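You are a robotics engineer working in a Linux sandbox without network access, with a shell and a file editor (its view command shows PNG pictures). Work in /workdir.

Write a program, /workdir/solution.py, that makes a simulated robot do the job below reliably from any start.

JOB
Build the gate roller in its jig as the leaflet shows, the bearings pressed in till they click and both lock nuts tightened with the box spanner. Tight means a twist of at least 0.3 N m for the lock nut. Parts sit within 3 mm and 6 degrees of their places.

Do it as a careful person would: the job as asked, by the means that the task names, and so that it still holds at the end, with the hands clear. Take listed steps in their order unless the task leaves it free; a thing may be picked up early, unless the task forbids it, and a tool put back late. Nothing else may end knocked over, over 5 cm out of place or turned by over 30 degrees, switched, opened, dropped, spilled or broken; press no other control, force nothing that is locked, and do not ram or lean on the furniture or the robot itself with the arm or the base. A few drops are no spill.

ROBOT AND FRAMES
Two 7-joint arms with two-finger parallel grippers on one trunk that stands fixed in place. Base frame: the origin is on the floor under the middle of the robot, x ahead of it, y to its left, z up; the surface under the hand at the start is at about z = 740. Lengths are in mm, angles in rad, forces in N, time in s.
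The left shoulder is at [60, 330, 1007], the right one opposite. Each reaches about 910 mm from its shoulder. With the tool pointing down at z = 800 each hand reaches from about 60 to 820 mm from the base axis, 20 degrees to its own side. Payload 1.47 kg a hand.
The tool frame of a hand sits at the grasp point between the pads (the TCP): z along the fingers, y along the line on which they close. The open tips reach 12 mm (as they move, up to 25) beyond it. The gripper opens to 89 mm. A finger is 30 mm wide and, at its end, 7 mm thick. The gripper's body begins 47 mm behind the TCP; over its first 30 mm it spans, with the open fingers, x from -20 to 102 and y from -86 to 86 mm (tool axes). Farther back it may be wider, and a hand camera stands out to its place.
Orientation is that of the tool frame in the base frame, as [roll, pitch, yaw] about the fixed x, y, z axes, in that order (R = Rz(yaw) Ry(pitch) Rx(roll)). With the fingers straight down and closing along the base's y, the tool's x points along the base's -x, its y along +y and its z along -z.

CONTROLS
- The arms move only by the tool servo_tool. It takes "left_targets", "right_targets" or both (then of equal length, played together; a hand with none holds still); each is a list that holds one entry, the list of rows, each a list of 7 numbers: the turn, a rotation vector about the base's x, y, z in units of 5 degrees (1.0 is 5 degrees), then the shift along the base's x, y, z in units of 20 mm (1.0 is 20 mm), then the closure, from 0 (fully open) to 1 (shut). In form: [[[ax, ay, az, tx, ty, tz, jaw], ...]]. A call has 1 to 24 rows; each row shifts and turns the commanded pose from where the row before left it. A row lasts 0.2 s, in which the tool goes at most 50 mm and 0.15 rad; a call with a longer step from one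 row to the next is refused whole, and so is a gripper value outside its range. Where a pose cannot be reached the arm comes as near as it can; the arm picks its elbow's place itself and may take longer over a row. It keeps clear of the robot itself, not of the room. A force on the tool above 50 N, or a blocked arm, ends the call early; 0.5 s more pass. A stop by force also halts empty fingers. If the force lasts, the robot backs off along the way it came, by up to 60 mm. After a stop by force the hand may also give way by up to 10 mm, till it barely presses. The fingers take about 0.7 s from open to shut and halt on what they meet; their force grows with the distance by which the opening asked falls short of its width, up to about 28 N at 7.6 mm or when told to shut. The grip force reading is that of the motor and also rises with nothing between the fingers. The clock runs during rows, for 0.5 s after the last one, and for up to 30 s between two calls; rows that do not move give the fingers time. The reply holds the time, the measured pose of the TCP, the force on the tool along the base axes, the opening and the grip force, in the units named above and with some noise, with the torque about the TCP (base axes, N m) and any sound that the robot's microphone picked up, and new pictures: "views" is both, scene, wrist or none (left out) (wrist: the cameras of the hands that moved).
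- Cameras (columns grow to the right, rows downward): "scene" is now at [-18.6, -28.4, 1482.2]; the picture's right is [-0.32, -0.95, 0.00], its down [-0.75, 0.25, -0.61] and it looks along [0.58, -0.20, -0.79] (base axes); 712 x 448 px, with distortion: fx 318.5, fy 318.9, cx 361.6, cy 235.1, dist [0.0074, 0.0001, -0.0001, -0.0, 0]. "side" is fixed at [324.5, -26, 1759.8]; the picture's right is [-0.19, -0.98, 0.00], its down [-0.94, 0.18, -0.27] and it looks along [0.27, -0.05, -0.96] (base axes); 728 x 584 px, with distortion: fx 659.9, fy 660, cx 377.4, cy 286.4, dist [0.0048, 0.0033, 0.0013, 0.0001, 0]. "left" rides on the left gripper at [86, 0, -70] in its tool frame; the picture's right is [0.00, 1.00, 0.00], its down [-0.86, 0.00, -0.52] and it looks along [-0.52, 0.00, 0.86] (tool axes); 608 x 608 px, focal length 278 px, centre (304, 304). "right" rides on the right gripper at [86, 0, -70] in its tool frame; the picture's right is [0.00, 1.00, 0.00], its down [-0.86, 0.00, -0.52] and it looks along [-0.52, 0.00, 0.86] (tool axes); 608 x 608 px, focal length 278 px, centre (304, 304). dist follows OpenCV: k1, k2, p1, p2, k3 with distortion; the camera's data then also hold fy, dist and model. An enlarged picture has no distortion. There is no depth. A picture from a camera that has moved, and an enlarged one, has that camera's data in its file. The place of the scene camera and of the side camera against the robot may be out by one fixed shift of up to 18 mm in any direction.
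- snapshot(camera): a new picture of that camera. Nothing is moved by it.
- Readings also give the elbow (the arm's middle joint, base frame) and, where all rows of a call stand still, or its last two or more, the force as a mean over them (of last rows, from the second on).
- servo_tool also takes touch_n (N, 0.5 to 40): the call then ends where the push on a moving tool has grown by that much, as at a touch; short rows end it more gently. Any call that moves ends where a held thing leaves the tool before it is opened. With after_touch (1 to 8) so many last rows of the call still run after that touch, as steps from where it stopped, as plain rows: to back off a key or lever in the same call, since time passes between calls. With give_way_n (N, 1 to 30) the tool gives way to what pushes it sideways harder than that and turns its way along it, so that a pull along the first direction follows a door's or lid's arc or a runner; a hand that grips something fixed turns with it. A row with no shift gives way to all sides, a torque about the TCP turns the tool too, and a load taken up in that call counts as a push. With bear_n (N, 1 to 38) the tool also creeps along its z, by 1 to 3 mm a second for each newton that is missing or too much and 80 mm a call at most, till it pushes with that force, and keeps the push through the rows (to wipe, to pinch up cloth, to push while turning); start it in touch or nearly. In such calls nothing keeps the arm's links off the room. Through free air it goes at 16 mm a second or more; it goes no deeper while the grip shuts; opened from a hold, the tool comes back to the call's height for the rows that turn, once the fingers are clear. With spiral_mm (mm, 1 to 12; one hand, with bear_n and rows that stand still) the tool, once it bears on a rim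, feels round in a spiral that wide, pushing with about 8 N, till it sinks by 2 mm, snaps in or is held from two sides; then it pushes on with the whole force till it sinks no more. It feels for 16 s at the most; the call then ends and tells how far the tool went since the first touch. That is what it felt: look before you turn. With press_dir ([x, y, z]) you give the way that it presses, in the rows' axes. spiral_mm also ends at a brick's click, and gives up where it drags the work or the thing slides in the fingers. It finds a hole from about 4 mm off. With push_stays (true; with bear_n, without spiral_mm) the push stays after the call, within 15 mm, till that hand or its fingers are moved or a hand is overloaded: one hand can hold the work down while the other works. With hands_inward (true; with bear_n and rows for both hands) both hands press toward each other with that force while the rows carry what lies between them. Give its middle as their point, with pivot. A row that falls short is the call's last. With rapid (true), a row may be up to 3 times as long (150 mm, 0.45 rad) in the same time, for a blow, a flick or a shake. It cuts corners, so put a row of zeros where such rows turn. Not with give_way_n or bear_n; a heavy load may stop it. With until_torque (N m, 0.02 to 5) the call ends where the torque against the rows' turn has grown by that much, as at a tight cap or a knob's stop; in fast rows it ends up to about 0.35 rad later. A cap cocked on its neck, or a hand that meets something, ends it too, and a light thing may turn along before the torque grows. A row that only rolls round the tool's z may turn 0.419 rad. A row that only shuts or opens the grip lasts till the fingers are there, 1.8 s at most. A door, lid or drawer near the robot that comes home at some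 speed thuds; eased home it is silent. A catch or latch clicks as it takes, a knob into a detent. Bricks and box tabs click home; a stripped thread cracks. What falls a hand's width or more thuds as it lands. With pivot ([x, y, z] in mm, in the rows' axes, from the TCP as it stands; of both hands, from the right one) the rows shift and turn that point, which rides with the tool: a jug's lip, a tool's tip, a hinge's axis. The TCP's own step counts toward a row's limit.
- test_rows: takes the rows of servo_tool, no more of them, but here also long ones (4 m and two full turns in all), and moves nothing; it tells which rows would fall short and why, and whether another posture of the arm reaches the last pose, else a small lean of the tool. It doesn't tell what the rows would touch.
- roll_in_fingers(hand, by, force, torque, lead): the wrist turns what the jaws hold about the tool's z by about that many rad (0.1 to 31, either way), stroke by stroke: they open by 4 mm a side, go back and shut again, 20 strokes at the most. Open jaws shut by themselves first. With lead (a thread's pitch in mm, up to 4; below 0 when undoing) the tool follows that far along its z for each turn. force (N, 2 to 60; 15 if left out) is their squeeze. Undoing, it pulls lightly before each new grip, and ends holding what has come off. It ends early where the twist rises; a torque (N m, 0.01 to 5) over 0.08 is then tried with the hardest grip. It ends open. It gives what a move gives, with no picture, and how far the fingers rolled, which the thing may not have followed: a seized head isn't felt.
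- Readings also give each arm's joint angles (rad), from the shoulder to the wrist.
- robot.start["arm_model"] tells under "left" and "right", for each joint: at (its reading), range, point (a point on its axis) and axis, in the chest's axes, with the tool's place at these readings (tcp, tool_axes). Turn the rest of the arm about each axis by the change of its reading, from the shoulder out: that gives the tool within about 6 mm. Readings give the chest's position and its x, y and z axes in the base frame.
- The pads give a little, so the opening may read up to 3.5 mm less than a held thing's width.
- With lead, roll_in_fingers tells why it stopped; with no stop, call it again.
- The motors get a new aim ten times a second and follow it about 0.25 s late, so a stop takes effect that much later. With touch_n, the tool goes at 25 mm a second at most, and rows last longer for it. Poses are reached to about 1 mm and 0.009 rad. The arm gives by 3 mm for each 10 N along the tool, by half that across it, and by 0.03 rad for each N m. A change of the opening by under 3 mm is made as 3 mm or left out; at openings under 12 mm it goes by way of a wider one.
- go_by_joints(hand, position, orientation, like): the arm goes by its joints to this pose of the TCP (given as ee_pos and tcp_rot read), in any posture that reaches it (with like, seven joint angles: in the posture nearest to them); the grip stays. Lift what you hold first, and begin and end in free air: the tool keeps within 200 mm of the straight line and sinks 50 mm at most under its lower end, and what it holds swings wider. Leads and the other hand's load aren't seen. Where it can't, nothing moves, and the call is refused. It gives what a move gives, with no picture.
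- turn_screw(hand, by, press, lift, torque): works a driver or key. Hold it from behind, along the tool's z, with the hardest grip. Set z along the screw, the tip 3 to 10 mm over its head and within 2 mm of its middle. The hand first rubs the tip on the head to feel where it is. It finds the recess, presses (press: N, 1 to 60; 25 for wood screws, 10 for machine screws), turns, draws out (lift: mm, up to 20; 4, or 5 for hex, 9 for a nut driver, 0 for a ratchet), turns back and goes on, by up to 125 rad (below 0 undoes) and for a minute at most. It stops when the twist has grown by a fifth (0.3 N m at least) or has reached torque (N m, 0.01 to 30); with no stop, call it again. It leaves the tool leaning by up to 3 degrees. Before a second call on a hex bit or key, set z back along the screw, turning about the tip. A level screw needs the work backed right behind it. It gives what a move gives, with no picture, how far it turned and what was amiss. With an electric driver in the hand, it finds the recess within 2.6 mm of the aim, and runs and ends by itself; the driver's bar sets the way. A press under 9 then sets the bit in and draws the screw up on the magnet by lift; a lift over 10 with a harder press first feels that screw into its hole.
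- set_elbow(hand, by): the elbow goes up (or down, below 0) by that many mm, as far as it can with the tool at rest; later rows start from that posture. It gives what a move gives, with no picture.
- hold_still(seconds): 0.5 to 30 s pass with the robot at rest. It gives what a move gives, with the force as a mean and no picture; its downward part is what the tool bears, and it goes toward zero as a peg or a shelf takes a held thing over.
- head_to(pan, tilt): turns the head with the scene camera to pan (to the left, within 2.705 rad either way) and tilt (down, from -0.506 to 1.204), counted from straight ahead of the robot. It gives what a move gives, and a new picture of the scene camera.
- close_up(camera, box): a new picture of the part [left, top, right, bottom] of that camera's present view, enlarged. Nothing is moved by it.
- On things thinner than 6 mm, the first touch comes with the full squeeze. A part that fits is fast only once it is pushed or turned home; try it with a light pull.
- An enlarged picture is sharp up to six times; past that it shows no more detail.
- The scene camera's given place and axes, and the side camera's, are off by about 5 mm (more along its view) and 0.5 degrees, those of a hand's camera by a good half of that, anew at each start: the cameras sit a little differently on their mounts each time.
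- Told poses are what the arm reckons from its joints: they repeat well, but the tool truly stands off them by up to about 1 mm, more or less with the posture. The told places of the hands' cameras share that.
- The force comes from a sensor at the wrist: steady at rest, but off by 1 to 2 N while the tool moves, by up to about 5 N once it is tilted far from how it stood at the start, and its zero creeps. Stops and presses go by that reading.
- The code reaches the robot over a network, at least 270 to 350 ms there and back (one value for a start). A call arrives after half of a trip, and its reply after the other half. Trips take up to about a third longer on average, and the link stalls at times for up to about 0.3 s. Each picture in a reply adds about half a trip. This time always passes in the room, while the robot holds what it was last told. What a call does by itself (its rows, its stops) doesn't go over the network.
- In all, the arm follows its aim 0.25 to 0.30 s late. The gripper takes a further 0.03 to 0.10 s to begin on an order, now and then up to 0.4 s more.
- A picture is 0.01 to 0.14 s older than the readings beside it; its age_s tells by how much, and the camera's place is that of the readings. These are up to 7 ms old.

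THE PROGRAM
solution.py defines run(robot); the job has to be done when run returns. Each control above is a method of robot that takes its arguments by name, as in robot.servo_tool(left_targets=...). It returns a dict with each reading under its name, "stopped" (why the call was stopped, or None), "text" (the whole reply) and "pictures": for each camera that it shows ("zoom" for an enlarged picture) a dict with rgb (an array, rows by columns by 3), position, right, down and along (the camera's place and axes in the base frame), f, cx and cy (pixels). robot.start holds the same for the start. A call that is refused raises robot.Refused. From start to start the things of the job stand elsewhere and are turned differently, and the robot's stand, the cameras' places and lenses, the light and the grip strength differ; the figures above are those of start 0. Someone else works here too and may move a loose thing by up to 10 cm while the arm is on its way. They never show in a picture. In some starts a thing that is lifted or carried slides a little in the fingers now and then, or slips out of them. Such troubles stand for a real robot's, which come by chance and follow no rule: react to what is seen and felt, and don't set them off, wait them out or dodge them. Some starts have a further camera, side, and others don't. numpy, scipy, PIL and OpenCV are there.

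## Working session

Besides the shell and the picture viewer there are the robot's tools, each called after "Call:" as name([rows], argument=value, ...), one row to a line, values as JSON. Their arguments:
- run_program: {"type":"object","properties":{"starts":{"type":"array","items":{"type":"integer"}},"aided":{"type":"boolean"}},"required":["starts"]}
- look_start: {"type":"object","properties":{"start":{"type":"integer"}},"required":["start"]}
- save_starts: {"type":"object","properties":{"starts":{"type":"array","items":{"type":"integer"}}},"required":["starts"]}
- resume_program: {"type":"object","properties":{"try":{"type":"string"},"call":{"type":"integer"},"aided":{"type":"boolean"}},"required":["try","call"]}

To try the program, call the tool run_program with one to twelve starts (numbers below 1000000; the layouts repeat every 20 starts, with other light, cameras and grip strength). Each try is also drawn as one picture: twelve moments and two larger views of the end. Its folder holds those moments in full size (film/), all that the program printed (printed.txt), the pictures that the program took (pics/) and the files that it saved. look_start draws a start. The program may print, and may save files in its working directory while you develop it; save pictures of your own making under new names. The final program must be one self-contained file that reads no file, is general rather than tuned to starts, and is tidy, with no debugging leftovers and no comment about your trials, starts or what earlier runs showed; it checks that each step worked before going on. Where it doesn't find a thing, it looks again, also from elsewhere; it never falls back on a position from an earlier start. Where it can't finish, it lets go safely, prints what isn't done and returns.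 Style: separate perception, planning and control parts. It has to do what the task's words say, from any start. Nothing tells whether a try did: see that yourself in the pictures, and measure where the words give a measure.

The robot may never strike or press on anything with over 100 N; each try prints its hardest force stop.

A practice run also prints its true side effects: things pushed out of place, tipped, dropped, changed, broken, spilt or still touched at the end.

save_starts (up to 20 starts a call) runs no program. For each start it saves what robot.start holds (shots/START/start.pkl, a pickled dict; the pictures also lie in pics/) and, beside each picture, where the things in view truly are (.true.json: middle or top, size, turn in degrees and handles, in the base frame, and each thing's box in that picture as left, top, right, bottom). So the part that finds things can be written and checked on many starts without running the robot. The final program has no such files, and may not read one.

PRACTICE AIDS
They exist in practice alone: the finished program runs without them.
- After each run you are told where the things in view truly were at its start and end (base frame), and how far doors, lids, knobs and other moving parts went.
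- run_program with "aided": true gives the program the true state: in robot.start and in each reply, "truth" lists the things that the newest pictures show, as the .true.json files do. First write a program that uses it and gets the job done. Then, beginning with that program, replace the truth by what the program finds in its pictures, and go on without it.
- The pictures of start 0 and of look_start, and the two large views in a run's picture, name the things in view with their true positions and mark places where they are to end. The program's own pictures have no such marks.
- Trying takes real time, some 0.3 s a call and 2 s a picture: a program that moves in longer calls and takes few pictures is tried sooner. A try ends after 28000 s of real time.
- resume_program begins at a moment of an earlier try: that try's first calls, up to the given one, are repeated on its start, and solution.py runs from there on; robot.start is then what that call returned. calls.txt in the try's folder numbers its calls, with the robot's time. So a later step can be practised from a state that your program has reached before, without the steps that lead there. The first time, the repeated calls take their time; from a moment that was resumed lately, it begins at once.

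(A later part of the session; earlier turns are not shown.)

```bash
cd /workdir && cat src/a_geometry.py src/a_parts.py
```

```text
"""Builds the gate roller in its jig, as the leaflet shows.

The file has five parts: measures, perception (hand cameras only), planning
(reach, clearance, choice of grip), control (the arms) and the job itself.
Lengths are in mm, angles in rad, forces in N.
"""
import functools
import itertools

import cv2
import numpy as np
from scipy.optimize import least_squares
from scipy.spatial.transform import Rotation

# =============================================================================
# Measures
# =============================================================================

UP = np.array([0.0, 0.0, 1.0])


def turn(vector):
    """Rotation matrix of a rotation vector."""
    return Rotation.from_rotvec(vector).as_matrix()


def turn_between(start, end):
    """Rotation vector, in base axes, that takes one rotation matrix to another."""
    return Rotation.from_matrix(end @ start.T).as_rotvec()


def wrap(angle, period=2 * np.pi):
    return (angle + period / 2) % period - period / 2


def flat_distance(a, b):
    return float(np.hypot(a[0] - b[0], a[1] - b[1]))


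class Pose:
    """A frame: its origin p and its axes, the columns of R."""

    def __init__(self, p=(0, 0, 0), R=None):
        self.p = np.array(p, float)
        self.R = np.eye(3) if R is None else np.array(R, float)

    @staticmethod
    def level(p, yaw=0.0):
        return Pose(p, turn(UP * yaw))

    def __mul__(self, other):
        return Pose(self.p + self.R @ other.p, self.R @ other.R)

    def __call__(self, points):
        return np.asarray(points, float) @ self.R.T + self.p

    def inverse(self):
        return Pose(-self.R.T @ self.p, self.R.T)

    def shifted(self, shift):
        return Pose(self.p + shift, self.R)

    def raised(self, height):
        return self.shifted(UP * height)

    def is_near(self, other, distance, angle):
        return np.linalg.norm(self.p - other.p) <= distance and np.linalg.norm(turn_between(self.R, other.R)) <= angle

    @property
    def yaw(self):
        return float(np.arctan2(self.R[1, 0], self.R[0, 0]))

    @property
    def tilt(self):
        """Angle of the z axis to the vertical, up or down."""
        return float(np.arccos(min(1.0, abs(self.R[2, 2]))))


def tool_axes(yaw, lean=0.0):
    """Fingers down, the camera's side toward yaw, the tips leaning toward the camera's side."""
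    return turn([0, 0, yaw]) @ turn([0, -lean, 0]) @ turn([np.pi, 0, 0])


BENCH_Z = 740.0
SIGNS = {"left": 1, "right": -1}
SHOULDERS = {side: np.array([60.0, sign * 330.0, 1007.0]) for side, sign in SIGNS.items()}
FULL_OPENING = 88.8
FINGER_HALF_WIDTH = 15.0
HAND_CAMERA = Pose([86.2, 0.0, -70.5], turn([0, -0.5433, 0]) @ turn([0, 0, np.pi / 2]))
HAND_FOCAL, HAND_SIZE = 278.4, 608
SIGHT_AHEAD = 0.28
CAMERA_AND_WRIST = np.array([[[38, -22, -95], [104, 22, -47]], [[-55, -55, -300], [55, 55, -150]]], float)


def tip_reach(opening):
    """How far the finger tips stand out beyond the TCP at this opening."""
    return float(np.interp(opening, [0, 13, 22, 30, 40, 56, 71, 89], [24.3, 24.9, 24.9, 24.5, 23.8, 21.7, 18.3, 12.3]))


def gripper_boxes(opening):
    """The fingers, their links and the gripper's body as (low, high) corners in the tool frame."""
    inner, tip = opening / 2, tip_reach(opening)
    boxes = [([-38, -60, -150], [38, 60, -52])]
    for side in (-1, 1):
        for half, thick, start, end in ((15, 7, 0, 46), (9, 14, 8, 46), (15, 18, 37, 52), (15, 32, 47, 62), (15, 46, 57, 80)):
            ys = sorted((side * inner, side * (inner + thick)))
            boxes.append(([-half, ys[0], tip - end], [half, ys[1], tip - start]))
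    return np.array(boxes, float)


def behind_gripper(tool, eye, opening, points):
    """Which of some points the gripper hides from an eye."""
    to_tool = tool.inverse()
    spans = (to_tool(points) - to_tool(eye))[:, None, None] + 1e-9
    shares = (gripper_boxes(opening) - to_tool(eye)) / spans
    enter, leave = shares.min(axis=2).max(axis=2), shares.max(axis=2).min(axis=2)
    return np.any((enter < leave) & (enter < 1.0) & (leave > 0.0), axis=1)


class Edges:
    """Points on a part's edges, in its own frame, each with a tangent and a group name.

    An edge shows where just one of its two faces looks toward the camera. With
    one face given it is a plain edge of that face, with two a piece of outline.
    """

    def __init__(self, points, tangents, face=UP, other_face=0.0, group=""):
        self.points = np.array(points, float)
        self.tangents, self.face, self.other_face = (np.broadcast_to(each, self.points.shape)
                                                     for each in (tangents, face, other_face))
        self.groups = np.broadcast_to(group, len(self.points))

    def _columns(self):
        return self.points, self.tangents, self.face, self.other_face, self.groups

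    def __add__(self, other):
        return Edges(*(np.concatenate(pair) for pair in zip(self._columns(), other._columns())))

    def where(self, chosen):
        return Edges(*(column[chosen] for column in self._columns()))

    def only(self, *groups):
        return self.where(np.isin(self.groups, groups))

    def without_slopes(self):
        """Less the edges of sloping faces, which hold only for a view from above."""
        return self.where(~self.face[:, :2].any(axis=1) | self.other_face.any(axis=1))

    def posed(self, pose):
        return Edges(pose(self.points), *(each @ pose.R.T for each in self._columns()[1:4]), self.groups)

    def shown_to(self, eye):
        sight = (eye - self.points) / np.linalg.norm(eye - self.points, axis=1, keepdims=True)
        facing, other_facing = np.einsum("ij,ij->i", self.face, sight), np.einsum("ij,ij->i", self.other_face, sight)
        return np.where(other_facing == 0, facing > 0.15, facing * other_facing < 0)

    @staticmethod
    def circle(radius, centre=(0, 0, 0), count=48, slope=0.0, group=""):
        """A level circle; slope tilts the face beside it outward (above 0) or inward."""
        angles = (np.arange(count) + 0.5) * 2 * np.pi / count
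        outward = np.column_stack([np.cos(angles), np.sin(angles), np.zeros(count)])
        return Edges(centre + radius * outward, np.cross(UP, outward), UP + slope * outward, group=group)

    @staticmethod
    def polygon(corners, z=0.0, spacing=3.0, outline_of=None, group=""):
        """A level polygon, counter-clockwise; outline_of is the normal of the face whose outline it is."""
        corners = np.column_stack([corners, np.full(len(corners), z)])
        points, tangents = [], []
        for start, end in zip(corners, np.roll(corners, -1, axis=0)):
            length = np.linalg.norm(end - start)
            count = max(2, int(length / spacing))
            points.append(start + np.outer((np.arange(count) + 0.5) / count, end - start))
            tangents.append(np.tile((end - start) / length, (count, 1)))
        points, tangents = np.vstack(points), np.vstack(tangents)
        if outline_of is None:
            return Edges(points, tangents, group=group)
        return Edges(points, tangents, outline_of, np.cross(tangents, UP), group)

    @staticmethod
    def lathe(profile, spacing, group=""):
        """The outline of a shape that is round about z; the profile holds radius and z from the top down."""
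        def spokes(count, first=0.0):
            angles = (np.arange(count) + first) * 2 * np.pi / count
            return np.column_stack([np.cos(angles), np.sin(angles), np.zeros(count)])

        def normals(step, outward):
            return step[0] * UP - step[1] * outward

        steps, edges = np.diff(profile, axis=0), []
        for (radius, z), above, below in zip(profile[1:], steps, steps[1:]):
            outward = spokes(int(10 * radius / spacing))
            edges.append(Edges(radius * outward + z * UP, np.cross(UP, outward), normals(above, outward), normals(below, outward), group))
        for start, step in zip(profile, steps):
            count = int(abs(step[1]) / spacing)
            edges += [Edges(radius * spokes(40) + z * UP, step[0] * spokes(40) + step[1] * UP,
                            normals(step, spokes(40, -0.5)), normals(step, spokes(40, 0.5)), group)
                      for radius, z in (start + step * (i + 0.5) / count for i in range(count))]
        return joined(edges)

    @staticmethod
    def walls(corners, top, bottom, spacing):
        """The edges of the side faces of an upright prism."""
        edges = []
        for start, end in zip(corners, np.roll(corners, -1, axis=0)):
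            frame = Pose.level([*start, 0], np.arctan2(*(end - start)[::-1])) * Pose(R=turn([np.pi / 2, 0, 0]))
            edges.append(Edges.polygon(rectangle(0, np.linalg.norm(end - start), bottom, top), 0, spacing).posed(frame))
        return joined(edges)


def joined(edges):
    first, *others = edges
    return sum(others, first)


def rectangle(x0, x1, y0, y1):
    return np.array([[x0, y0], [x1, y0], [x1, y1], [x0, y1]], float)


def box_points(low, high, spacing):
    """Points on the faces of a box."""
    axes = [np.linspace(a, b, int(np.ceil((b - a) / spacing)) + 1) for a, b in zip(low, high)]
    points = np.stack(np.meshgrid(*axes), axis=-1).reshape(-1, 3)
    return points[np.any((points == low) | (points == high), axis=1)]


class Solid:
    """An upright box or cylinder in a thing's frame, reaching down from its top."""

    def __init__(self, centre, half, top, depth, radius=0.0):
        self.centre = np.array([*centre, top - depth / 2], float)
        self.half, self.radius = np.array([*half, depth / 2], float), radius

    @staticmethod
    def post(centre, radius, top, depth):
        return Solid(centre, (0, 0), top, depth, radius)

    def surface(self):
        half = self.half + [self.radius, self.radius, 0]
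        points = box_points(-half, half, 7.0)
        if self.radius:
            points[:, :2] /= np.maximum(1, np.linalg.norm(points[:, :2], axis=1, keepdims=True) / self.radius)
        return self.centre + points

    def distance(self, points):
        beyond = np.abs(points - self.centre) - self.half
        flat = (np.linalg.norm(np.maximum(beyond[..., :2], 0), axis=-1)
                + np.minimum(beyond[..., :2].max(axis=-1), 0) - self.radius)
        return (np.hypot(np.maximum(flat, 0), np.maximum(beyond[..., 2], 0))
                + np.minimum(np.maximum(flat, beyond[..., 2]), 0))


def turned_over(height):
    return Pose(-UP * height, turn([0, np.pi, 0]))


class Kind:
    """A kind of thing. Its frame sits in the middle of its top face, z up.

    height: of that face over the thing's foot; period: the turn after which it looks the same;
    colours: the cues that find it, its top's first; marks, blanks: patches (x, y, half x, half y,
    inner radius, outer radius) where the top's cue is present and absent; edges: those of its top;
    sides, underside: its other edges, the latter as they lie once the thing is turned over.
    """

    def __init__(self, name, height, period, colours, marks, blanks, edges, solids, sides=None, underside=None):
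        self.name, self.height, self.period, self.colours = name, height, period, colours.split()
        self.marks, self.blanks, self.edges, self.solids = marks, blanks, edges, solids
        self.radius = max(np.linalg.norm(np.abs(s.centre[:2]) + s.half[:2]) + s.radius for s in solids)
        self.size = max(self.radius, height)
        self.turned_over, self.is_reversible = turned_over(height), underside is None
        if sides is not None:
            self.all_edges = edges.without_slopes() + sides + (underside or edges).without_slopes().posed(self.turned_over)
            self.middle = (self.all_edges.points.min(axis=0) + self.all_edges.points.max(axis=0)) / 2
            self.whole_turn = 2 * np.pi if period == np.pi else period
            self.extent = np.linalg.norm(self.all_edges.points - self.middle, axis=1).max()


class Thing:
    """A kind of thing at a pose; score tells how sure the cameras are of it."""

    def __init__(self, kind, pose, score=1.0):
        self.kind, self.pose, self.score = kind, pose, score

    @property
    def is_upright(self):
        return self.pose.R[2, 2] > np.cos(0.5)

    def distance(self, points):
        local = self.pose.inverse()(points)
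        return np.min([solid.distance(local) for solid in self.kind.solids], axis=0)


def band(inner, outer, x=0.0, y=0.0):
    return x, y, 0, 0, inner, outer


def slab(half_x, half_y, x=0.0, y=0.0, inner=-1.0, outer=0.1):
    return x, y, half_x, half_y, inner, outer


def ring_edges(outer, bore, chamfer):
    """The top of a ring whose rim and bore are both chamfered."""
    return (Edges.circle(outer - chamfer, count=72) + Edges.circle(outer, (0, 0, -chamfer), 36, slope=1.5)
            + Edges.circle(bore + chamfer) + Edges.circle(bore, (0, 0, -chamfer), 24, slope=-1.5))


def ring_sides(outer, height, chamfer, groove=0.0):
    """The outline of a ring, which may have a V-groove of some depth round its middle."""
    lip, spacing = groove - height / 2, min(outer / 11, 1.5)
    half = Edges.lathe([(0, 0), (outer - chamfer, 0), (outer, -chamfer), (outer, lip)], spacing)
    if groove:
        half += Edges.lathe([(outer, lip), (outer - groove, -height / 2)], 0.7) + Edges.circle(outer, (0, 0, lip), 90, slope=50)
    return half + half.posed(turned_over(height))


def board(name, half, screws, period, solids, edges=()):
    """A wooden board that four screws hold to the bench."""
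    places = rectangle(-screws[0], screws[0], -screws[1], screws[1])
    outline = Edges.polygon(rectangle(-half[0], half[0], -half[1], half[1]), -0.4, 10, group="outline")
    return Kind(name, 12.0, period, "steel", [band(-1, 3.5, *place) for place in places],
                [band(5.5, 8, *place) for place in places],
                joined([outline, *(Edges.circle(3.75, (*place, 0.2), 20, group="screws") for place in places), *edges]),
                [Solid((0, 0), half, 0, 12), *solids])


def plate_outline():
    """The plates' outline against what lies behind them."""
    corners = rectangle(-74.9, 74.9, -28.9, 28.9)
    return Edges.polygon(corners, -0.4, 4, UP, "outline") + Edges.polygon(corners, -4.6, 4, -UP, "outline")


def stud_edges(places, height, flat, radius, group):
    return joined([Edges.circle(flat, (*place, height), 32, group=group)
                   + Edges.circle(radius, (*place, height - 1.7), 32, slope=1.5, group=group) for place in places])


def stud_sides(places, height, radius):
    return joined([Edges.lathe([(radius, height), (radius, 0)], 2.0).posed(Pose((*place, 0))) for place in places])


def socket_arc(radius, z):
    """The parts of a circle on the spanner's socket that show past the ends of its handle."""
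    circle = Edges.circle(radius, (0, 0, z), 140, slope=50, group="socket")
    return circle.where(np.abs(circle.points[:, 0]) > 0.65 * radius)


AXLES = np.array([[-45.0, 14.0], [45.0, 14.0]])
PINS = np.array([[0.0, 10.0], [0.0, -16.0]])
AXLE_HEIGHT, PIN_HEIGHT, PEG_HEIGHT = 44.0, 22.0, 12.0
JIG_FLOOR = 14.0
THREAD_PITCH = 1.5
NUT_CORNERS = 9.8 * np.array([[np.cos(a), np.sin(a)] for a in np.arange(6) * np.pi / 3])
PLATE_SIDES = Edges.walls(rectangle(-75, 75, -29, 29), 0, -5, 12.0)

SPACER = Kind("brass spacer", 9.0, 0.0, "brass", [band(6.5, 10)], [band(-1, 3.5), band(14, 17)],
              ring_edges(11, 5.35, 0.8), [Solid.post((0, 0), 11, 0, 9)], ring_sides(11, 9, 0.8))
BEARING = Kind("ball bearing", 9.0, 0.0, "red steel", [band(8.5, 12)], [band(-1, 6), band(14.5, 17)],
               ring_edges(15, 5.25, 0.7) + Edges.circle(12.4, count=72) + Edges.circle(8.0, count=60),
               [Solid.post((0, 0), 15, 0, 9)], ring_sides(15, 9, 0.7))
WHEEL = Kind("grooved wheel", 18.0, 0.0, "steel", [band(17.5, 26)], [band(-1, 8), band(32, 37)],
             ring_edges(28, 15.2, 1.0), [Solid.post((0, 0), 28, 0, 18)], ring_sides(28, 18, 1.0, 6.0), ring_edges(28, 12, 1.0))
NUT = Kind("lock nut", 9.7, np.pi / 3, "blue steel", [band(5.3, 7.4)], [band(-1, 2.5), band(10.5, 13)],
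           Edges.circle(7.2, group="collar") + Edges.circle(5.3, group="collar")
           + Edges.circle(7.7, (0, 0, -1.7), slope=3.4, group="collar")
           + Edges.polygon(NUT_CORNERS, -1.7, 1.0, group="flats"), [Solid.post((0, 0), 9.8, 0, 9.7)],
          Edges.walls(NUT_CORNERS, -1.7, -9.7, 1.0), Edges.polygon(NUT_CORNERS, 0, 0.6) + Edges.circle(5.0))
BLOCK = Kind("stem block", 27.2, np.pi, "steel", [slab(10, 6), slab(2, 23, 8.5), slab(2, 23, -8.5)],
             [slab(12, 25, inner=4, outer=9)],
             joined([Edges.polygon(rectangle(-11.7, 11.7, -24.7, 24.7), -0.2, 2, group="outline"),
                     *(Edges.circle(5.3, (0, y, 0), group="holes")
                       + Edges.circle(4.25, (0, y, -1), slope=-1.5, group="holes") for y in (-13, 13))]),
             [Solid((0, 0), (12, 25), 0, 27.2), Solid((0, -40), (6, 15.5), -7.6, 12)],
             Edges.walls(rectangle(-12, 12, -25, 25), 0, -27.2, 3.0)
             + Edges.lathe([(0, 55.5), (5.7, 55.5), (5.7, 25)], 2.0).posed(Pose((0, 0, -13.6), turn([np.pi / 2, 0, 0]))))
COVER = Kind("cover plate", 5.0, np.pi, "green", [slab(70, 25)], [slab(75, 29, inner=5, outer=14)],
             joined([plate_outline(), *(Edges.circle(5.5, (*place, 0), group="holes") for place in AXLES)]),
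             [Solid((0, 0), (75, 29), 0, 5)], PLATE_SIDES)
PLATE = Kind("axle plate", 11.0, np.pi, "green", COVER.marks, COVER.blanks,
             plate_outline() + stud_edges(AXLES, AXLE_HEIGHT, 4, 5, "axles") + stud_edges(PINS, PIN_HEIGHT, 2.5, 4, "pins"),
             [Solid((0, 0), (75, 29), 0, 11), *(Solid.post(place, 5, AXLE_HEIGHT, 44) for place in AXLES),
              *(Solid.post(place, 4, PIN_HEIGHT, 22) for place in PINS)],
             joined([stud_sides(AXLES, AXLE_HEIGHT, 5), stud_sides(PINS, PIN_HEIGHT, 4)]), stud_edges(AXLES, 0, 8, 9, "heads"))
SPANNER = Kind("box spanner", 103.0, np.pi, "red", [slab(39, 7)], [slab(42, 9, inner=5, outer=11)],
               Edges.lathe([(0, 42), (7, 42), (9, 40), (9, -40), (7, -42), (0, -42)], 2.0, "handle").posed(Pose(R=turn([0, np.pi / 2, 0])))
               + socket_arc(12, -103) + socket_arc(12, -77),
               [Solid((0, 0), (42, 9), 9, 18), Solid.post((0, 0), 6, 0, 103), Solid.post((0, 0), 13, -70, 33)],
               Edges.lathe([(5.5, -9), (5.5, -71), (12, -77), (12, -103), (0, -103)], 2.0), Edges.circle(12, count=24))
SPANNER_STAND = board("spanner stand", (25, 27), (17, 20), np.pi, [Solid.post((0, 0), 7.3, PEG_HEIGHT, PEG_HEIGHT)])
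JIG = board("jig", (111.5, 49.5), (104, 42), np.pi, [Solid((0, 0), (90, 39), JIG_FLOOR + 4, 18)],
            [Edges.circle(10.3, (*place, JIG_FLOOR), group="holes") for place in AXLES])
RACK = board("plate rack", (84.5, 81.5), (77, 74), np.pi, [Solid((x, 0), (5, 72), 12, 12) for x in (-26.5, 26.5)],
             [Edges.polygon(rectangle(x - 5, x + 5, -68, 68), 12, 5) for x in (-26.5, 26.5)])
NUT_STAND = board("nut stand", (55, 22), (47, 14), np.pi,
                  [Solid.post((x, 0), radius, top, top) for x in (-25, 25) for radius, top in ((7, 8), (3.5, 11))])
LEAFLET = Kind("leaflet", 1.0, 2 * np.pi, "paper", [slab(210, 12, y=13)],
               [slab(210, 5, y=-7), slab(14, 12, 234, 8), slab(14, 12, -234, 8)], None,
               [Solid((0, 100 + 0.3 * z), (213, 100 - 0.3 * z), z + 10, z + 10) for z in range(0, 270, 15)])
```

```bash
cd /workdir && cat src/d_plan.py
```

```text
# =============================================================================
# Planning
# =============================================================================

WRIST_LENGTH, WRIST_OFFSET = 247.0, 76.0
MOST_STRETCH = 640.0
MOST_WRIST_TURN = 2.85
MOST_LEAN = 1.25
HOVER = 25.0
APPROACH = 30.0
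SHOVE = 35.0
AIMING_HEIGHT = 13.0


class Scene:
    """The things on the bench as last seen: fixtures, loose parts, and parts that are built in."""

    def __init__(self):
        self.fixtures, self.loose, self.built = {}, [], []
        self.failed_holds = []

    def things(self):
        return [*self.fixtures.values(), *self.loose, *self.built]

    def level_under(self, point):
        """The height of the bench, or of the topmost thing, straight under a point."""
        return max([BENCH_Z] + [thing.pose.p[2] for thing in self.things() if thing.distance([*point[:2], thing.pose.p[2] - 1]) < 0])

    def clearance(self, points, margins=0.0, without=(), bench=True):
        """Least distance, beyond their margins, from points to the bench and to the things on it."""
        least = np.min(points[..., 2] - BENCH_Z - margins) if bench else np.inf
        low, high = points.reshape(-1, 3).min(axis=0), points.reshape(-1, 3).max(axis=0)
        for thing in self.things():
            if least >= 0 and thing not in without and flat_distance(thing.pose.p, np.clip(thing.pose.p, low, high)) < thing.kind.size + 30:
                least = min(least, np.min(thing.distance(points) - margins))
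        return float(least)


def bearing_from_shoulder(side, point):
    return float(np.arctan2(point[1] - SHOULDERS[side][1], point[0] - SHOULDERS[side][0]))


def nearest_side(point):
    return min(SHOULDERS, key=lambda side: flat_distance(SHOULDERS[side], point))


def wrist_turn(side, pose):
    """The tool's yaw from facing outward; the last joint's dead side lies at half a turn."""
    return wrap(pose.yaw - bearing_from_shoulder(side, pose.p))


def stretch(side, pose):
    """Least distance from shoulder to wrist with the tool at this pose."""
    axis = pose.R[:, 2]
    span = pose.p - WRIST_LENGTH * axis - SHOULDERS[side]
    along = span @ axis
    return float(np.hypot(along, np.linalg.norm(span - along * axis) - WRIST_OFFSET))


def heading(side, pose):
    """The outward, sideways and upward parts of a frame's z axis, as seen from a shoulder."""
    return turn(-UP * bearing_from_shoulder(side, pose.p)) @ pose.R[:, 2]


def may_lean(side, pose):
    """Whether the arm can follow the tool's lean.

    The tool must not come in line with the forearm, and wrist and elbow must not swing out toward the room's
    walls. So it leans far only at some distance from the shoulder, with the wrist toward the other arm.
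    """
    outward, sideways, upward = heading(side, pose)
    radius, sign = flat_distance(SHOULDERS[side], pose.p), SIGNS[side]
    forearm = (radius + 1.3 * (pose.p[2] - BENCH_Z)) / 1000 - 0.16
    has_room = radius > 420 and 0 < sign * wrist_turn(side, pose) < 2.2
    return (outward < max(0.06, forearm - 0.15) + 0.6 * abs(sideways)
            and sign * pose(-UP * WRIST_LENGTH)[1] < max(sign * pose.p[1] + 30, 500)
            and -upward >= np.cos(MOST_LEAN if has_room else 0.65 if radius > 420 or pose.R[2, 0] < 0 else 0.3))


def eased(side, pose):
    """A pose with its lean cut back to what the arm allows."""
    while not may_lean(side, pose):
        pose = Pose(pose.p, turn(0.1 * np.cross(UP, pose.R[:, 2])) @ pose.R)
    return pose


def reaches(side, *poses):
    return all(stretch(side, pose) <= MOST_STRETCH and may_lean(side, pose)
               and abs(wrist_turn(side, pose)) <= MOST_WRIST_TURN - 0.7 * max(pose.R[2, 0], 0) for pose in poses)


def drawn_in(side, pose):
    """A pose brought toward the shoulder as far as the arm's length asks."""
    excess = max(0.0, stretch(side, pose) - MOST_STRETCH)
    return pose.shifted(turn(UP * bearing_from_shoulder(side, pose.p)) @ [-1.1 * excess, 0, 0])


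def between(start, goal, pace, spin=0.14, swing=None):
    """Poses along a straight leg, on which the tool swings about the vertical by the angle given, or the short way."""
    swing = wrap(goal.yaw - start.yaw) if swing is None else swing
    lean = turn_between(start.R, turn(-UP * swing) @ goal.R)
    count = int(max(1, np.ceil(np.linalg.norm(goal.p - start.p) / pace), np.ceil((abs(swing) + np.linalg.norm(lean)) / spin)))
    return [Pose(start.p + (goal.p - start.p) * share, turn(UP * swing * share) @ turn(lean * share) @ start.R)
            for share in np.arange(1, count + 1) / count]


@functools.lru_cache(maxsize=None)
def gripper_points(opening, slack):
    """Points on the gripper and its camera, with the fingers broader by some slack, and the room that each needs."""
    points, margins = [], []
    for low, high in [*gripper_boxes(opening), *CAMERA_AND_WRIST]:
        is_finger = high[2] > tip_reach(opening) - 20
        wider = np.array([slack, slack, 0]) * is_finger
        points.append(box_points(low - wider, high + wider, 4.0 if is_finger else 11.0 if high[2] > -100 else 25.0))
        margins.append(np.full(len(points[-1]), 0.7 if is_finger else 2.0 + 2 * slack))
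    return np.vstack(points), np.concatenate(margins)


@functools.lru_cache(maxsize=None)
def part_points(kind):
    """Points on the surface of a kind of part."""
    return np.vstack([solid.surface() for solid in kind.solids])


def gripper_fits(scene, poses, opening, slack, without=()):
    points, margins = gripper_points(round(opening), slack)
    return all(scene.clearance(pose(points), margins, without) >= 0 for pose in poses)


def route(scene, side, start, wrist, goal, opening, load=None):
    """Poses up, across and down again, no higher than the things on the way ask. A load goes low and slowly.

    The wrist, whose turn at the start is given, goes round by the side that its last joint allows.
    """
    swing = bearing_from_shoulder(side, goal.p) + wrist_turn(side, goal) - bearing_from_shoulder(side, start.p) - wrist
    line = [start, *(eased(side, pose) for pose in between(start, goal, 30.0 if load is None else 20.0, 0.13, swing)[:-1]), goal]
    points = gripper_points(round(opening), 0.0)[0]
    if load is not None:
        points = np.vstack([points, load.pose(part_points(load.kind))])
    room = np.clip(min(scene.clearance(end(points)) for end in (start, goal)) - 0.5, 8.0, 15.0)

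    def at(pose, height):
        return drawn_in(side, pose.raised(height - pose.p[2]))

    def least_height(pose):
        height = pose.p[2] if load is None else min(start.p[2], goal.p[2])
        while height < 1060 and scene.clearance(at(pose, height)(points)) < room:
            height += 6.0
        return height

    heights = [start.p[2], *map(least_height, line[1:-1]), goal.p[2]]
    return [at(pose, min(max(heights[:i + 2]), max(heights[max(0, i - 1):]))) for i, pose in enumerate(line)]


def clear_height(scene, thing):
    """How far a thing has to rise to be well clear of all others."""
    points = thing.pose(part_points(thing.kind))
    return next((rise for rise in np.arange(HOVER, 90, 5.0) if scene.clearance(points + UP * rise, without=[thing]) > 8), 90.0)


def look_pose(scene, side, point, height, radius, offset):
    """A pose from which the camera sees some radius round a point, from over it or from some way back and to the side."""
    def cost(choice):
        back, higher, lean = choice
        farthest = np.arctan2(back + offset[0] + min(radius, height / 2), height + higher) - lean
        return 600 * max(farthest - SIGHT_AHEAD, 0) + abs(back + 10) + 0.5 * higher + 20 * lean

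    outward = bearing_from_shoulder(side, point)
    for back, higher, lean in sorted(itertools.product((-90, -50, -10, 30, 70, 120), (0, 25, 50, 80), np.arange(6) * 0.15), key=cost):
        axes = tool_axes(outward, lean)
        pose = Pose(point + turn(UP * outward) @ [-back - offset[0], offset[1], height + higher] - axes @ HAND_CAMERA.p, axes)
        if (stretch(side, pose) < MOST_STRETCH - 10 and may_lean(side, pose) and flat_distance(pose.p, SHOULDERS[side]) > 220
                and scene.clearance(pose(gripper_points(round(FULL_OPENING), 0.0)[0])) > 14):
            return pose
    return None


def sight_pose(scene, side, over, opening, load, marks):
    """A pose beside the one over a seat from which the camera sees some marks past the load, from as nearly above as it can."""
    hand = np.vstack([gripper_points(round(opening), 0.0)[0], load.pose(part_points(load.kind))])

    def cost(pose):
        eye = (pose * HAND_CAMERA).p
        rays = eye + (marks - eye) * np.linspace(0.2, 1.0, 30)[:, None, None]
        hidden = (Thing(load.kind, pose * load.pose).distance(rays).min(axis=0) < 5) | behind_gripper(pose, eye, opening, marks)
        return 300 * hidden.mean() + flat_distance(eye, marks.mean(axis=0)) + 0.6 * np.linalg.norm(pose.p - over.p)

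    poses = [over.shifted(turn(UP * over.yaw) @ [-back, aside, higher])
             for back in (0, 25, 45, 70, 95) for aside in (0, 35, -35, 60, -60) for higher in (0, 22, 45)]
    fitting = (pose for pose in sorted(poses, key=cost) if stretch(side, pose) <= MOST_STRETCH and scene.clearance(pose(hand)) > 9)
    return next(fitting, over)


class Seat:
    """A place for a kind of part, given in the frame of the thing that takes it, the anchor.

    depth: how far the part slides into it; period: the turn after which the part fits again, 0 for any;
    edges: those of the anchor by which the camera takes aim; short: how far above it the part is let go.
    """

    def __init__(self, kind, anchor, local, depth, period, edges=None, short=0.0):
        self.kind, self.anchor, self.local, self.depth = kind, anchor, local, depth
        self.period, self.edges, self.short = period, edges, short

    @property
    def pose(self):
        return self.local if self.anchor is None else self.anchor.pose * self.local

    def height_of(self, thing):
        """How far a thing stands above the seat if it is in line with it, else None."""
        off = self.pose.inverse() * thing.pose
        is_turned = self.period > 0 and abs(wrap(off.yaw, self.period)) > 0.08
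        return off.p[2] if np.hypot(*off.p[:2]) < 4 and off.R[2, 2] > np.cos(0.25) and not is_turned else None


def seats_on(plate):
    """The places on the axle plate, in the leaflet's order."""
    def seat(kind, place, top, studs, short=0.0):
        tips = PLATE.edges.where(np.linalg.norm(PLATE.edges.points[:, None, :2] - studs, axis=2).min(axis=1) < 6)
        depth = tips.points[:, 2].max() - top + kind.height
        return Seat(kind, plate, Pose([*place, top]), depth, 2 * np.pi * (len(studs) > 1), tips, short)

    def on_each_axle(kind, top, short=0.0):
        return [seat(kind, axle, top, [axle], short) for axle in AXLES]

    return [*on_each_axle(SPACER, 9), *on_each_axle(WHEEL, 18), *on_each_axle(BEARING, 18, short=6.2), *on_each_axle(SPACER, 27),
            seat(BLOCK, PINS.mean(axis=0), 27, PINS), seat(COVER, (0, 0), 32, AXLES), *on_each_axle(NUT, 41.7, short=9.8)]


class Handle:
    """Two opposite sides by which a kind of part can be taken.

    middle: the point midway between them; half: half the breadth and height of the patch that a finger bears on;
    yaws: the ways the hand may face; depths, slides: how far beyond and beside the middle the finger tips may end.
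    """

    def __init__(self, width, middle, half, yaws, depths, slides=(0,), play=12.0, cost=0.0):
        self.width, self.middle, self.yaws, self.depths = width, np.array(middle, float), yaws, depths
        self.slides, self.play, self.cost = sorted({*slides, *np.negative(slides)}), play, cost
        self.patch = np.array([[x * half[0], 0, z * half[1]] for x in np.linspace(-1, 1, 5) for z in np.linspace(-1, 1, 9)])

    def bearing_share(self, lean, depth, slide):
        """How much of the patch lies well inside a finger's pad."""
        across, _, along = (self.patch @ tool_axes(0, lean)).T
        return float(ramp(np.minimum(depth - along, FINGER_HALF_WIDTH - np.abs(across - slide)), 0, 2).mean())


ALL_ROUND, ALONG, ACROSS = np.arange(24) * np.pi / 12, (0.0, np.pi), (np.pi / 2, -np.pi / 2)
HANDLES = {
    SPACER: [Handle(22, (0, 0, -4.5), (0, 3.7), ALL_ROUND, (6, 3.2, 2, 0.8, -0.3), (0, 5, 9, 12))],
    BEARING: [Handle(30, (0, 0, -4.5), (0, 3.7), ALL_ROUND, (6, 3.2, 2, 0.8, -0.3), (0, 5, 9, 12))],
    WHEEL: [Handle(56, (0, 0, -9), (0, 8), ALL_ROUND, (7.7, 6.5, 5, 3, 0), (0, 4, 8))],
    NUT: [Handle(17, (0, 0, -5.7), (4.9, 4), ALL_ROUND[::4], (3, 2, 1, 0), (0, 5, 9, 11, 13), 9.0),
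          Handle(19.6, (0, 0, -5.7), (0, 4), ALL_ROUND[2::4], (4.5, 3, 2, 1, 0), (0, 5, 9, 11, 13), 9.0, cost=2.5)],
    BLOCK: [Handle(24, (0, -3, -7), (13, 7), ACROSS, (7, 3, 0.7, -1)),
            Handle(50, (0, 0, -3.5), (12, 3.5), ALONG, (3, 1.5, 0), (0, 3), cost=2.0),
            Handle(80.5, (0, -15.3, -13.6), (4, 4), ALONG, (7, 5, 3), (0, 5, 9), 8.0, cost=4.0)],
    PLATE: [Handle(8, (0, -3, 11), (13, 9), ACROSS, (8, 5, 2, -1, -4), play=16.0),
            Handle(34, (0, -3, 11), (0, 9), ALONG, (8, 5, 2, -1), (0, 5), cost=3.0),
            Handle(58, (0, 0, -2.5), (13, 2.5), ALONG, (6.5, 5, 3.5, 1.7), (0, 4), cost=4.0)],
    COVER: [Handle(58, (0, 0, -2.5), (13, 2.5), ALONG, (6.5, 5, 3.5, 1.7, 0), (0, 4, 8))],
    SPANNER: [Handle(18, (0, 0, 0), (13, 0), ALONG, (17, 7), play=20.0),
              Handle(12, (0, 0, -42), (0, 12), ACROSS, (5, 2.5, 0, -2), (0, 5, 9), 16.0, cost=2.0)],
}
LEANS = (0.05, -0.05, *np.arange(-31, 32) / 10)
# How far a part may be tilted when it is let go on the bench, and still come to rest upright.
RIGHTS_ITSELF = {SPACER: 0.6, BEARING: 0.6, WHEEL: 0.6, COVER: 0.6, NUT: 0.35, PLATE: 0.35, BLOCK: 0.2, SPANNER: 0.0}


class Grip:
    """An arm's hold on a part: the tool's pose in the part's frame, and where the part is to go."""

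    def __init__(self, side, handle, tool, lean, cost):
        self.side, self.handle, self.tool, self.lean, self.cost = side, handle, tool, lean, cost
        self.opening, self.goal = handle.width + handle.play, None

    @property
    def is_square(self):
        """Whether the wrist turns the part about its own axis, by its best handle."""
        return self.lean == 0 and self.handle.cost == 0 and flat_distance(self.tool.p, self.handle.middle) < 0.1


def awkwardness(side, pose):
    """Low for a hand that faces outward, leans little, and least of all inward or sideways."""
    outward, sideways, _ = heading(side, pose)
    return 0.15 * wrist_turn(side, pose) ** 2 + 2.5 * pose.tilt + 6 * sideways ** 2 + 6 * min(outward, 0) ** 2


def backed_off(pose, distance):
    """A tool pose moved upward in the plane of the fingers' pads."""
    way = UP - pose.R[:, 1] * pose.R[2, 1]
    return pose.shifted(distance * way / np.linalg.norm(way))


def grips_in_reach(scene, thing, sides, later_cost):
    """All holds on a thing that an arm reaches, the best first; later_cost tells what a lean will cost at the far end."""
    grips = []
    for handle, lean in itertools.product(HANDLES[thing.kind], LEANS):
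        if later_cost(lean) == np.inf:
            continue
        tips = [(depth, slide, handle.bearing_share(lean, depth, slide)) for depth in handle.depths for slide in handle.slides]
        for side, yaw in itertools.product(sides, handle.yaws):
            middle = Pose(handle.middle, tool_axes(yaw, lean)) * Pose(-UP * tip_reach(handle.width))
            taking = thing.pose * middle
            if not may_lean(side, taking) or stretch(side, taking) > MOST_STRETCH + 15:
                continue
            cost = (handle.cost + awkwardness(side, taking) + later_cost(lean) + 0.7 * (side != sides[0])
                    + 2.0 * sum(taking.is_near(failed, 20, 0.3) for failed in scene.failed_holds))
            grips += [Grip(side, handle, middle * Pose((slide, 0, depth)), lean, cost + 0.01 * (slide ** 2 - depth) + 4 * (1 - share))
                      for depth, slide, share in tips if share > 0.25]
    return sorted(grips, key=lambda grip: grip.cost)


def can_take(scene, thing, grip, slack):
    taking = thing.pose * grip.tool
    way_in = [backed_off(taking, distance) for distance in (0, 8, 18, APPROACH)]
    return (gripper_fits(scene, [taking], grip.handle.width, slack, [thing])
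            and reaches(grip.side, taking, way_in[-1], taking.raised(HOVER))
            and gripper_fits(scene, way_in, grip.opening, slack))


def same_poses(pose, period):
    """The poses that a part with this period of symmetry may take in a place."""
    return [turned(pose, yaw) for yaw in np.arange(0, 2 * np.pi - 0.01, period or np.pi / 12)]


def grip_for_seat(scene, thing, seat, sides, square=False):
    """The best hold with which an arm can both take a thing and bring it down into a seat, or None."""
    goals, lead_in = same_poses(seat.pose.raised(seat.short), seat.period), seat.depth - seat.short + AIMING_HEIGHT
    grips = grips_in_reach(scene, thing, sides, lambda lean: 2.5 * abs(lean) if abs(lean) < 0.75 else np.inf)
    for slack in (3.0, 1.0):
        best, least = None, np.inf
        for grip in grips:
            if grip.cost >= least - 0.3:
                break
            if (square and not grip.is_square) or not can_take(scene, thing, grip, slack):
                continue
            for goal in sorted(goals, key=lambda pose: awkwardness(grip.side, pose * grip.tool))[:8]:
                leaving = goal * grip.tool
                cost = grip.cost + awkwardness(grip.side, leaving) - 2.5 * leaving.tilt
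                if (cost < least and reaches(grip.side, leaving, leaving.raised(lead_in))
                        and gripper_fits(scene, [leaving, leaving.raised(10)], grip.handle.width + 6, 1.0, [thing])):
                    best, least, grip.goal = grip, cost, goal
        if best is not None:
            return best
    return None


@functools.lru_cache(maxsize=None)
def setting_down(kind, lean):
    """For a part held with this lean to its axis: the cost and the tool's lean of the best way to set it on the bench.

    Upright is best; failing that it goes on its side, from where another hold can right it.
    """
    ways = [(np.inf, 0.0)]
    for attitude, allowance in ((0, RIGHTS_ITSELF[kind]), (np.pi / 2, 0.05), (-np.pi / 2, 0.05), (np.pi, 0.05)):
        wanted = wrap(lean - attitude)
        possible = float(np.clip(wanted, -0.4, np.clip(wanted - allowance, 0.9, MOST_LEAN - 0.01)))
        if abs(wanted - possible) <= allowance + 1e-6:
            ways.append((12 * abs(attitude) + 2.5 * abs(possible) + 7 * abs(wanted - possible), possible))
    return min(ways)


def grip_for_bench(scene, thing, sides):
    """The best hold with which an arm can take a thing and set it down gently and as nearly upright as may be, or None."""
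    grips = grips_in_reach(scene, thing, sides, lambda lean: setting_down(thing.kind, lean)[0])[:3000]
    for grip in grips:
        up = tool_axes(0, setting_down(thing.kind, grip.lean)[1])[2]
        finger_corner = up[2] * tip_reach(grip.handle.width) - abs(up[0]) * FINGER_HALF_WIDTH
        grip.cost += 0.3 * max(0.0, np.min(grip.tool.inverse()(part_points(thing.kind)) @ up) - finger_corner)
    tight = None
    for grip in sorted(grips, key=lambda grip: grip.cost):
        if tight is not None and grip.cost > tight.cost + 2.0:
            break
        if can_take(scene, thing, grip, 0.5):
            tight = tight or grip
            if can_take(scene, thing, grip, 2.5):
                return grip
    return tight


def bench_pose(scene, side, load, opening):
    """A tool pose that sets a load down on a bare part of the bench, within easy reach of both arms; or None."""
    up = load.pose.R[:, 2]
    lean = float(np.arctan2(up[0], -up[2]))
    cost, tool_lean = setting_down(load.kind, lean)
    attitude = turn([0, lean - tool_lean if cost < np.inf else 0, 0])
    levelled = tool_axes(0, lean if cost < np.inf else 0)
    axes = attitude @ turn([np.arcsin(levelled[1] @ up), 0, 0]) @ levelled
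    part = load.pose(part_points(load.kind))
    hand = np.vstack([gripper_points(round(opening), 0.0)[0], part])

    def worth(spot):
        room = min(np.min(thing.distance(spot + UP * 5)) for thing in scene.things()) - np.ptp(part, axis=0).max() / 2
        far = max(flat_distance(spot, shoulder) for shoulder in SHOULDERS.values())
        return 5 * min(room, 60) - abs(flat_distance(spot, SHOULDERS[side]) - 510) - 2 * max(far, 600)

    def placed(spot, swing):
        pose = Pose(R=turn(UP * (bearing_from_shoulder(side, spot) + swing)) @ axes)
        return pose.shifted(spot - [*pose(part).mean(axis=0)[:2], pose(hand)[:, 2].min()])

    spots = [np.array([x, y, BENCH_Z]) for x in range(400, 701, 25) for y in range(-300, 301, 25)]
    for spot in sorted(spots, key=worth, reverse=True):
        # A part left on its side is easiest to right with its top pointing away from the shoulder.
        for pose in sorted((placed(spot, swing) for swing in np.arange(-5, 6) * 0.4),
                           key=lambda pose: awkwardness(side, pose) - 12 * min(heading(side, pose * load.pose)[0], 0)):
            if (reaches(side, pose, pose.raised(HOVER)) and scene.clearance(pose(hand), bench=False) > 12
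                    and not any(pose.is_near(failed, 60, 0.3) for failed in scene.failed_holds)):
                return pose
    return None


def shove_poses(scene, side, thing):
    """Where shut fingers begin and end a push that moves a thing toward free room; or None."""
    points = thing.pose(part_points(thing.kind))
    middle = points.mean(axis=0)

    def room(way):
        return min(scene.clearance(points + SHOVE * way, without=[thing], bench=False), 25) - 0.2 * flat_distance(middle + SHOVE * way, BENCH_MIDDLE)

    for way in sorted((turn(UP * yaw)[:, 0] for yaw in ALL_ROUND), key=room, reverse=True):
        behind = middle - way * (np.max((middle - points) @ way) + 11)
        for tips, quarter in itertools.product((middle[2] - 2, points[:, 2].max() - 4), ACROSS):
            start = Pose([*behind[:2], tips + tip_reach(0)], tool_axes(np.arctan2(way[1], way[0]) + quarter))
            end = start.shifted(SHOVE * way)
            if (reaches(side, start.raised(APPROACH), end.raised(APPROACH)) and gripper_fits(scene, [start, start.raised(15)], 0, 1.0)
                    and gripper_fits(scene, between(start, end, 10.0), 0, 1.0, [thing])):
                return start, end
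    return None
```

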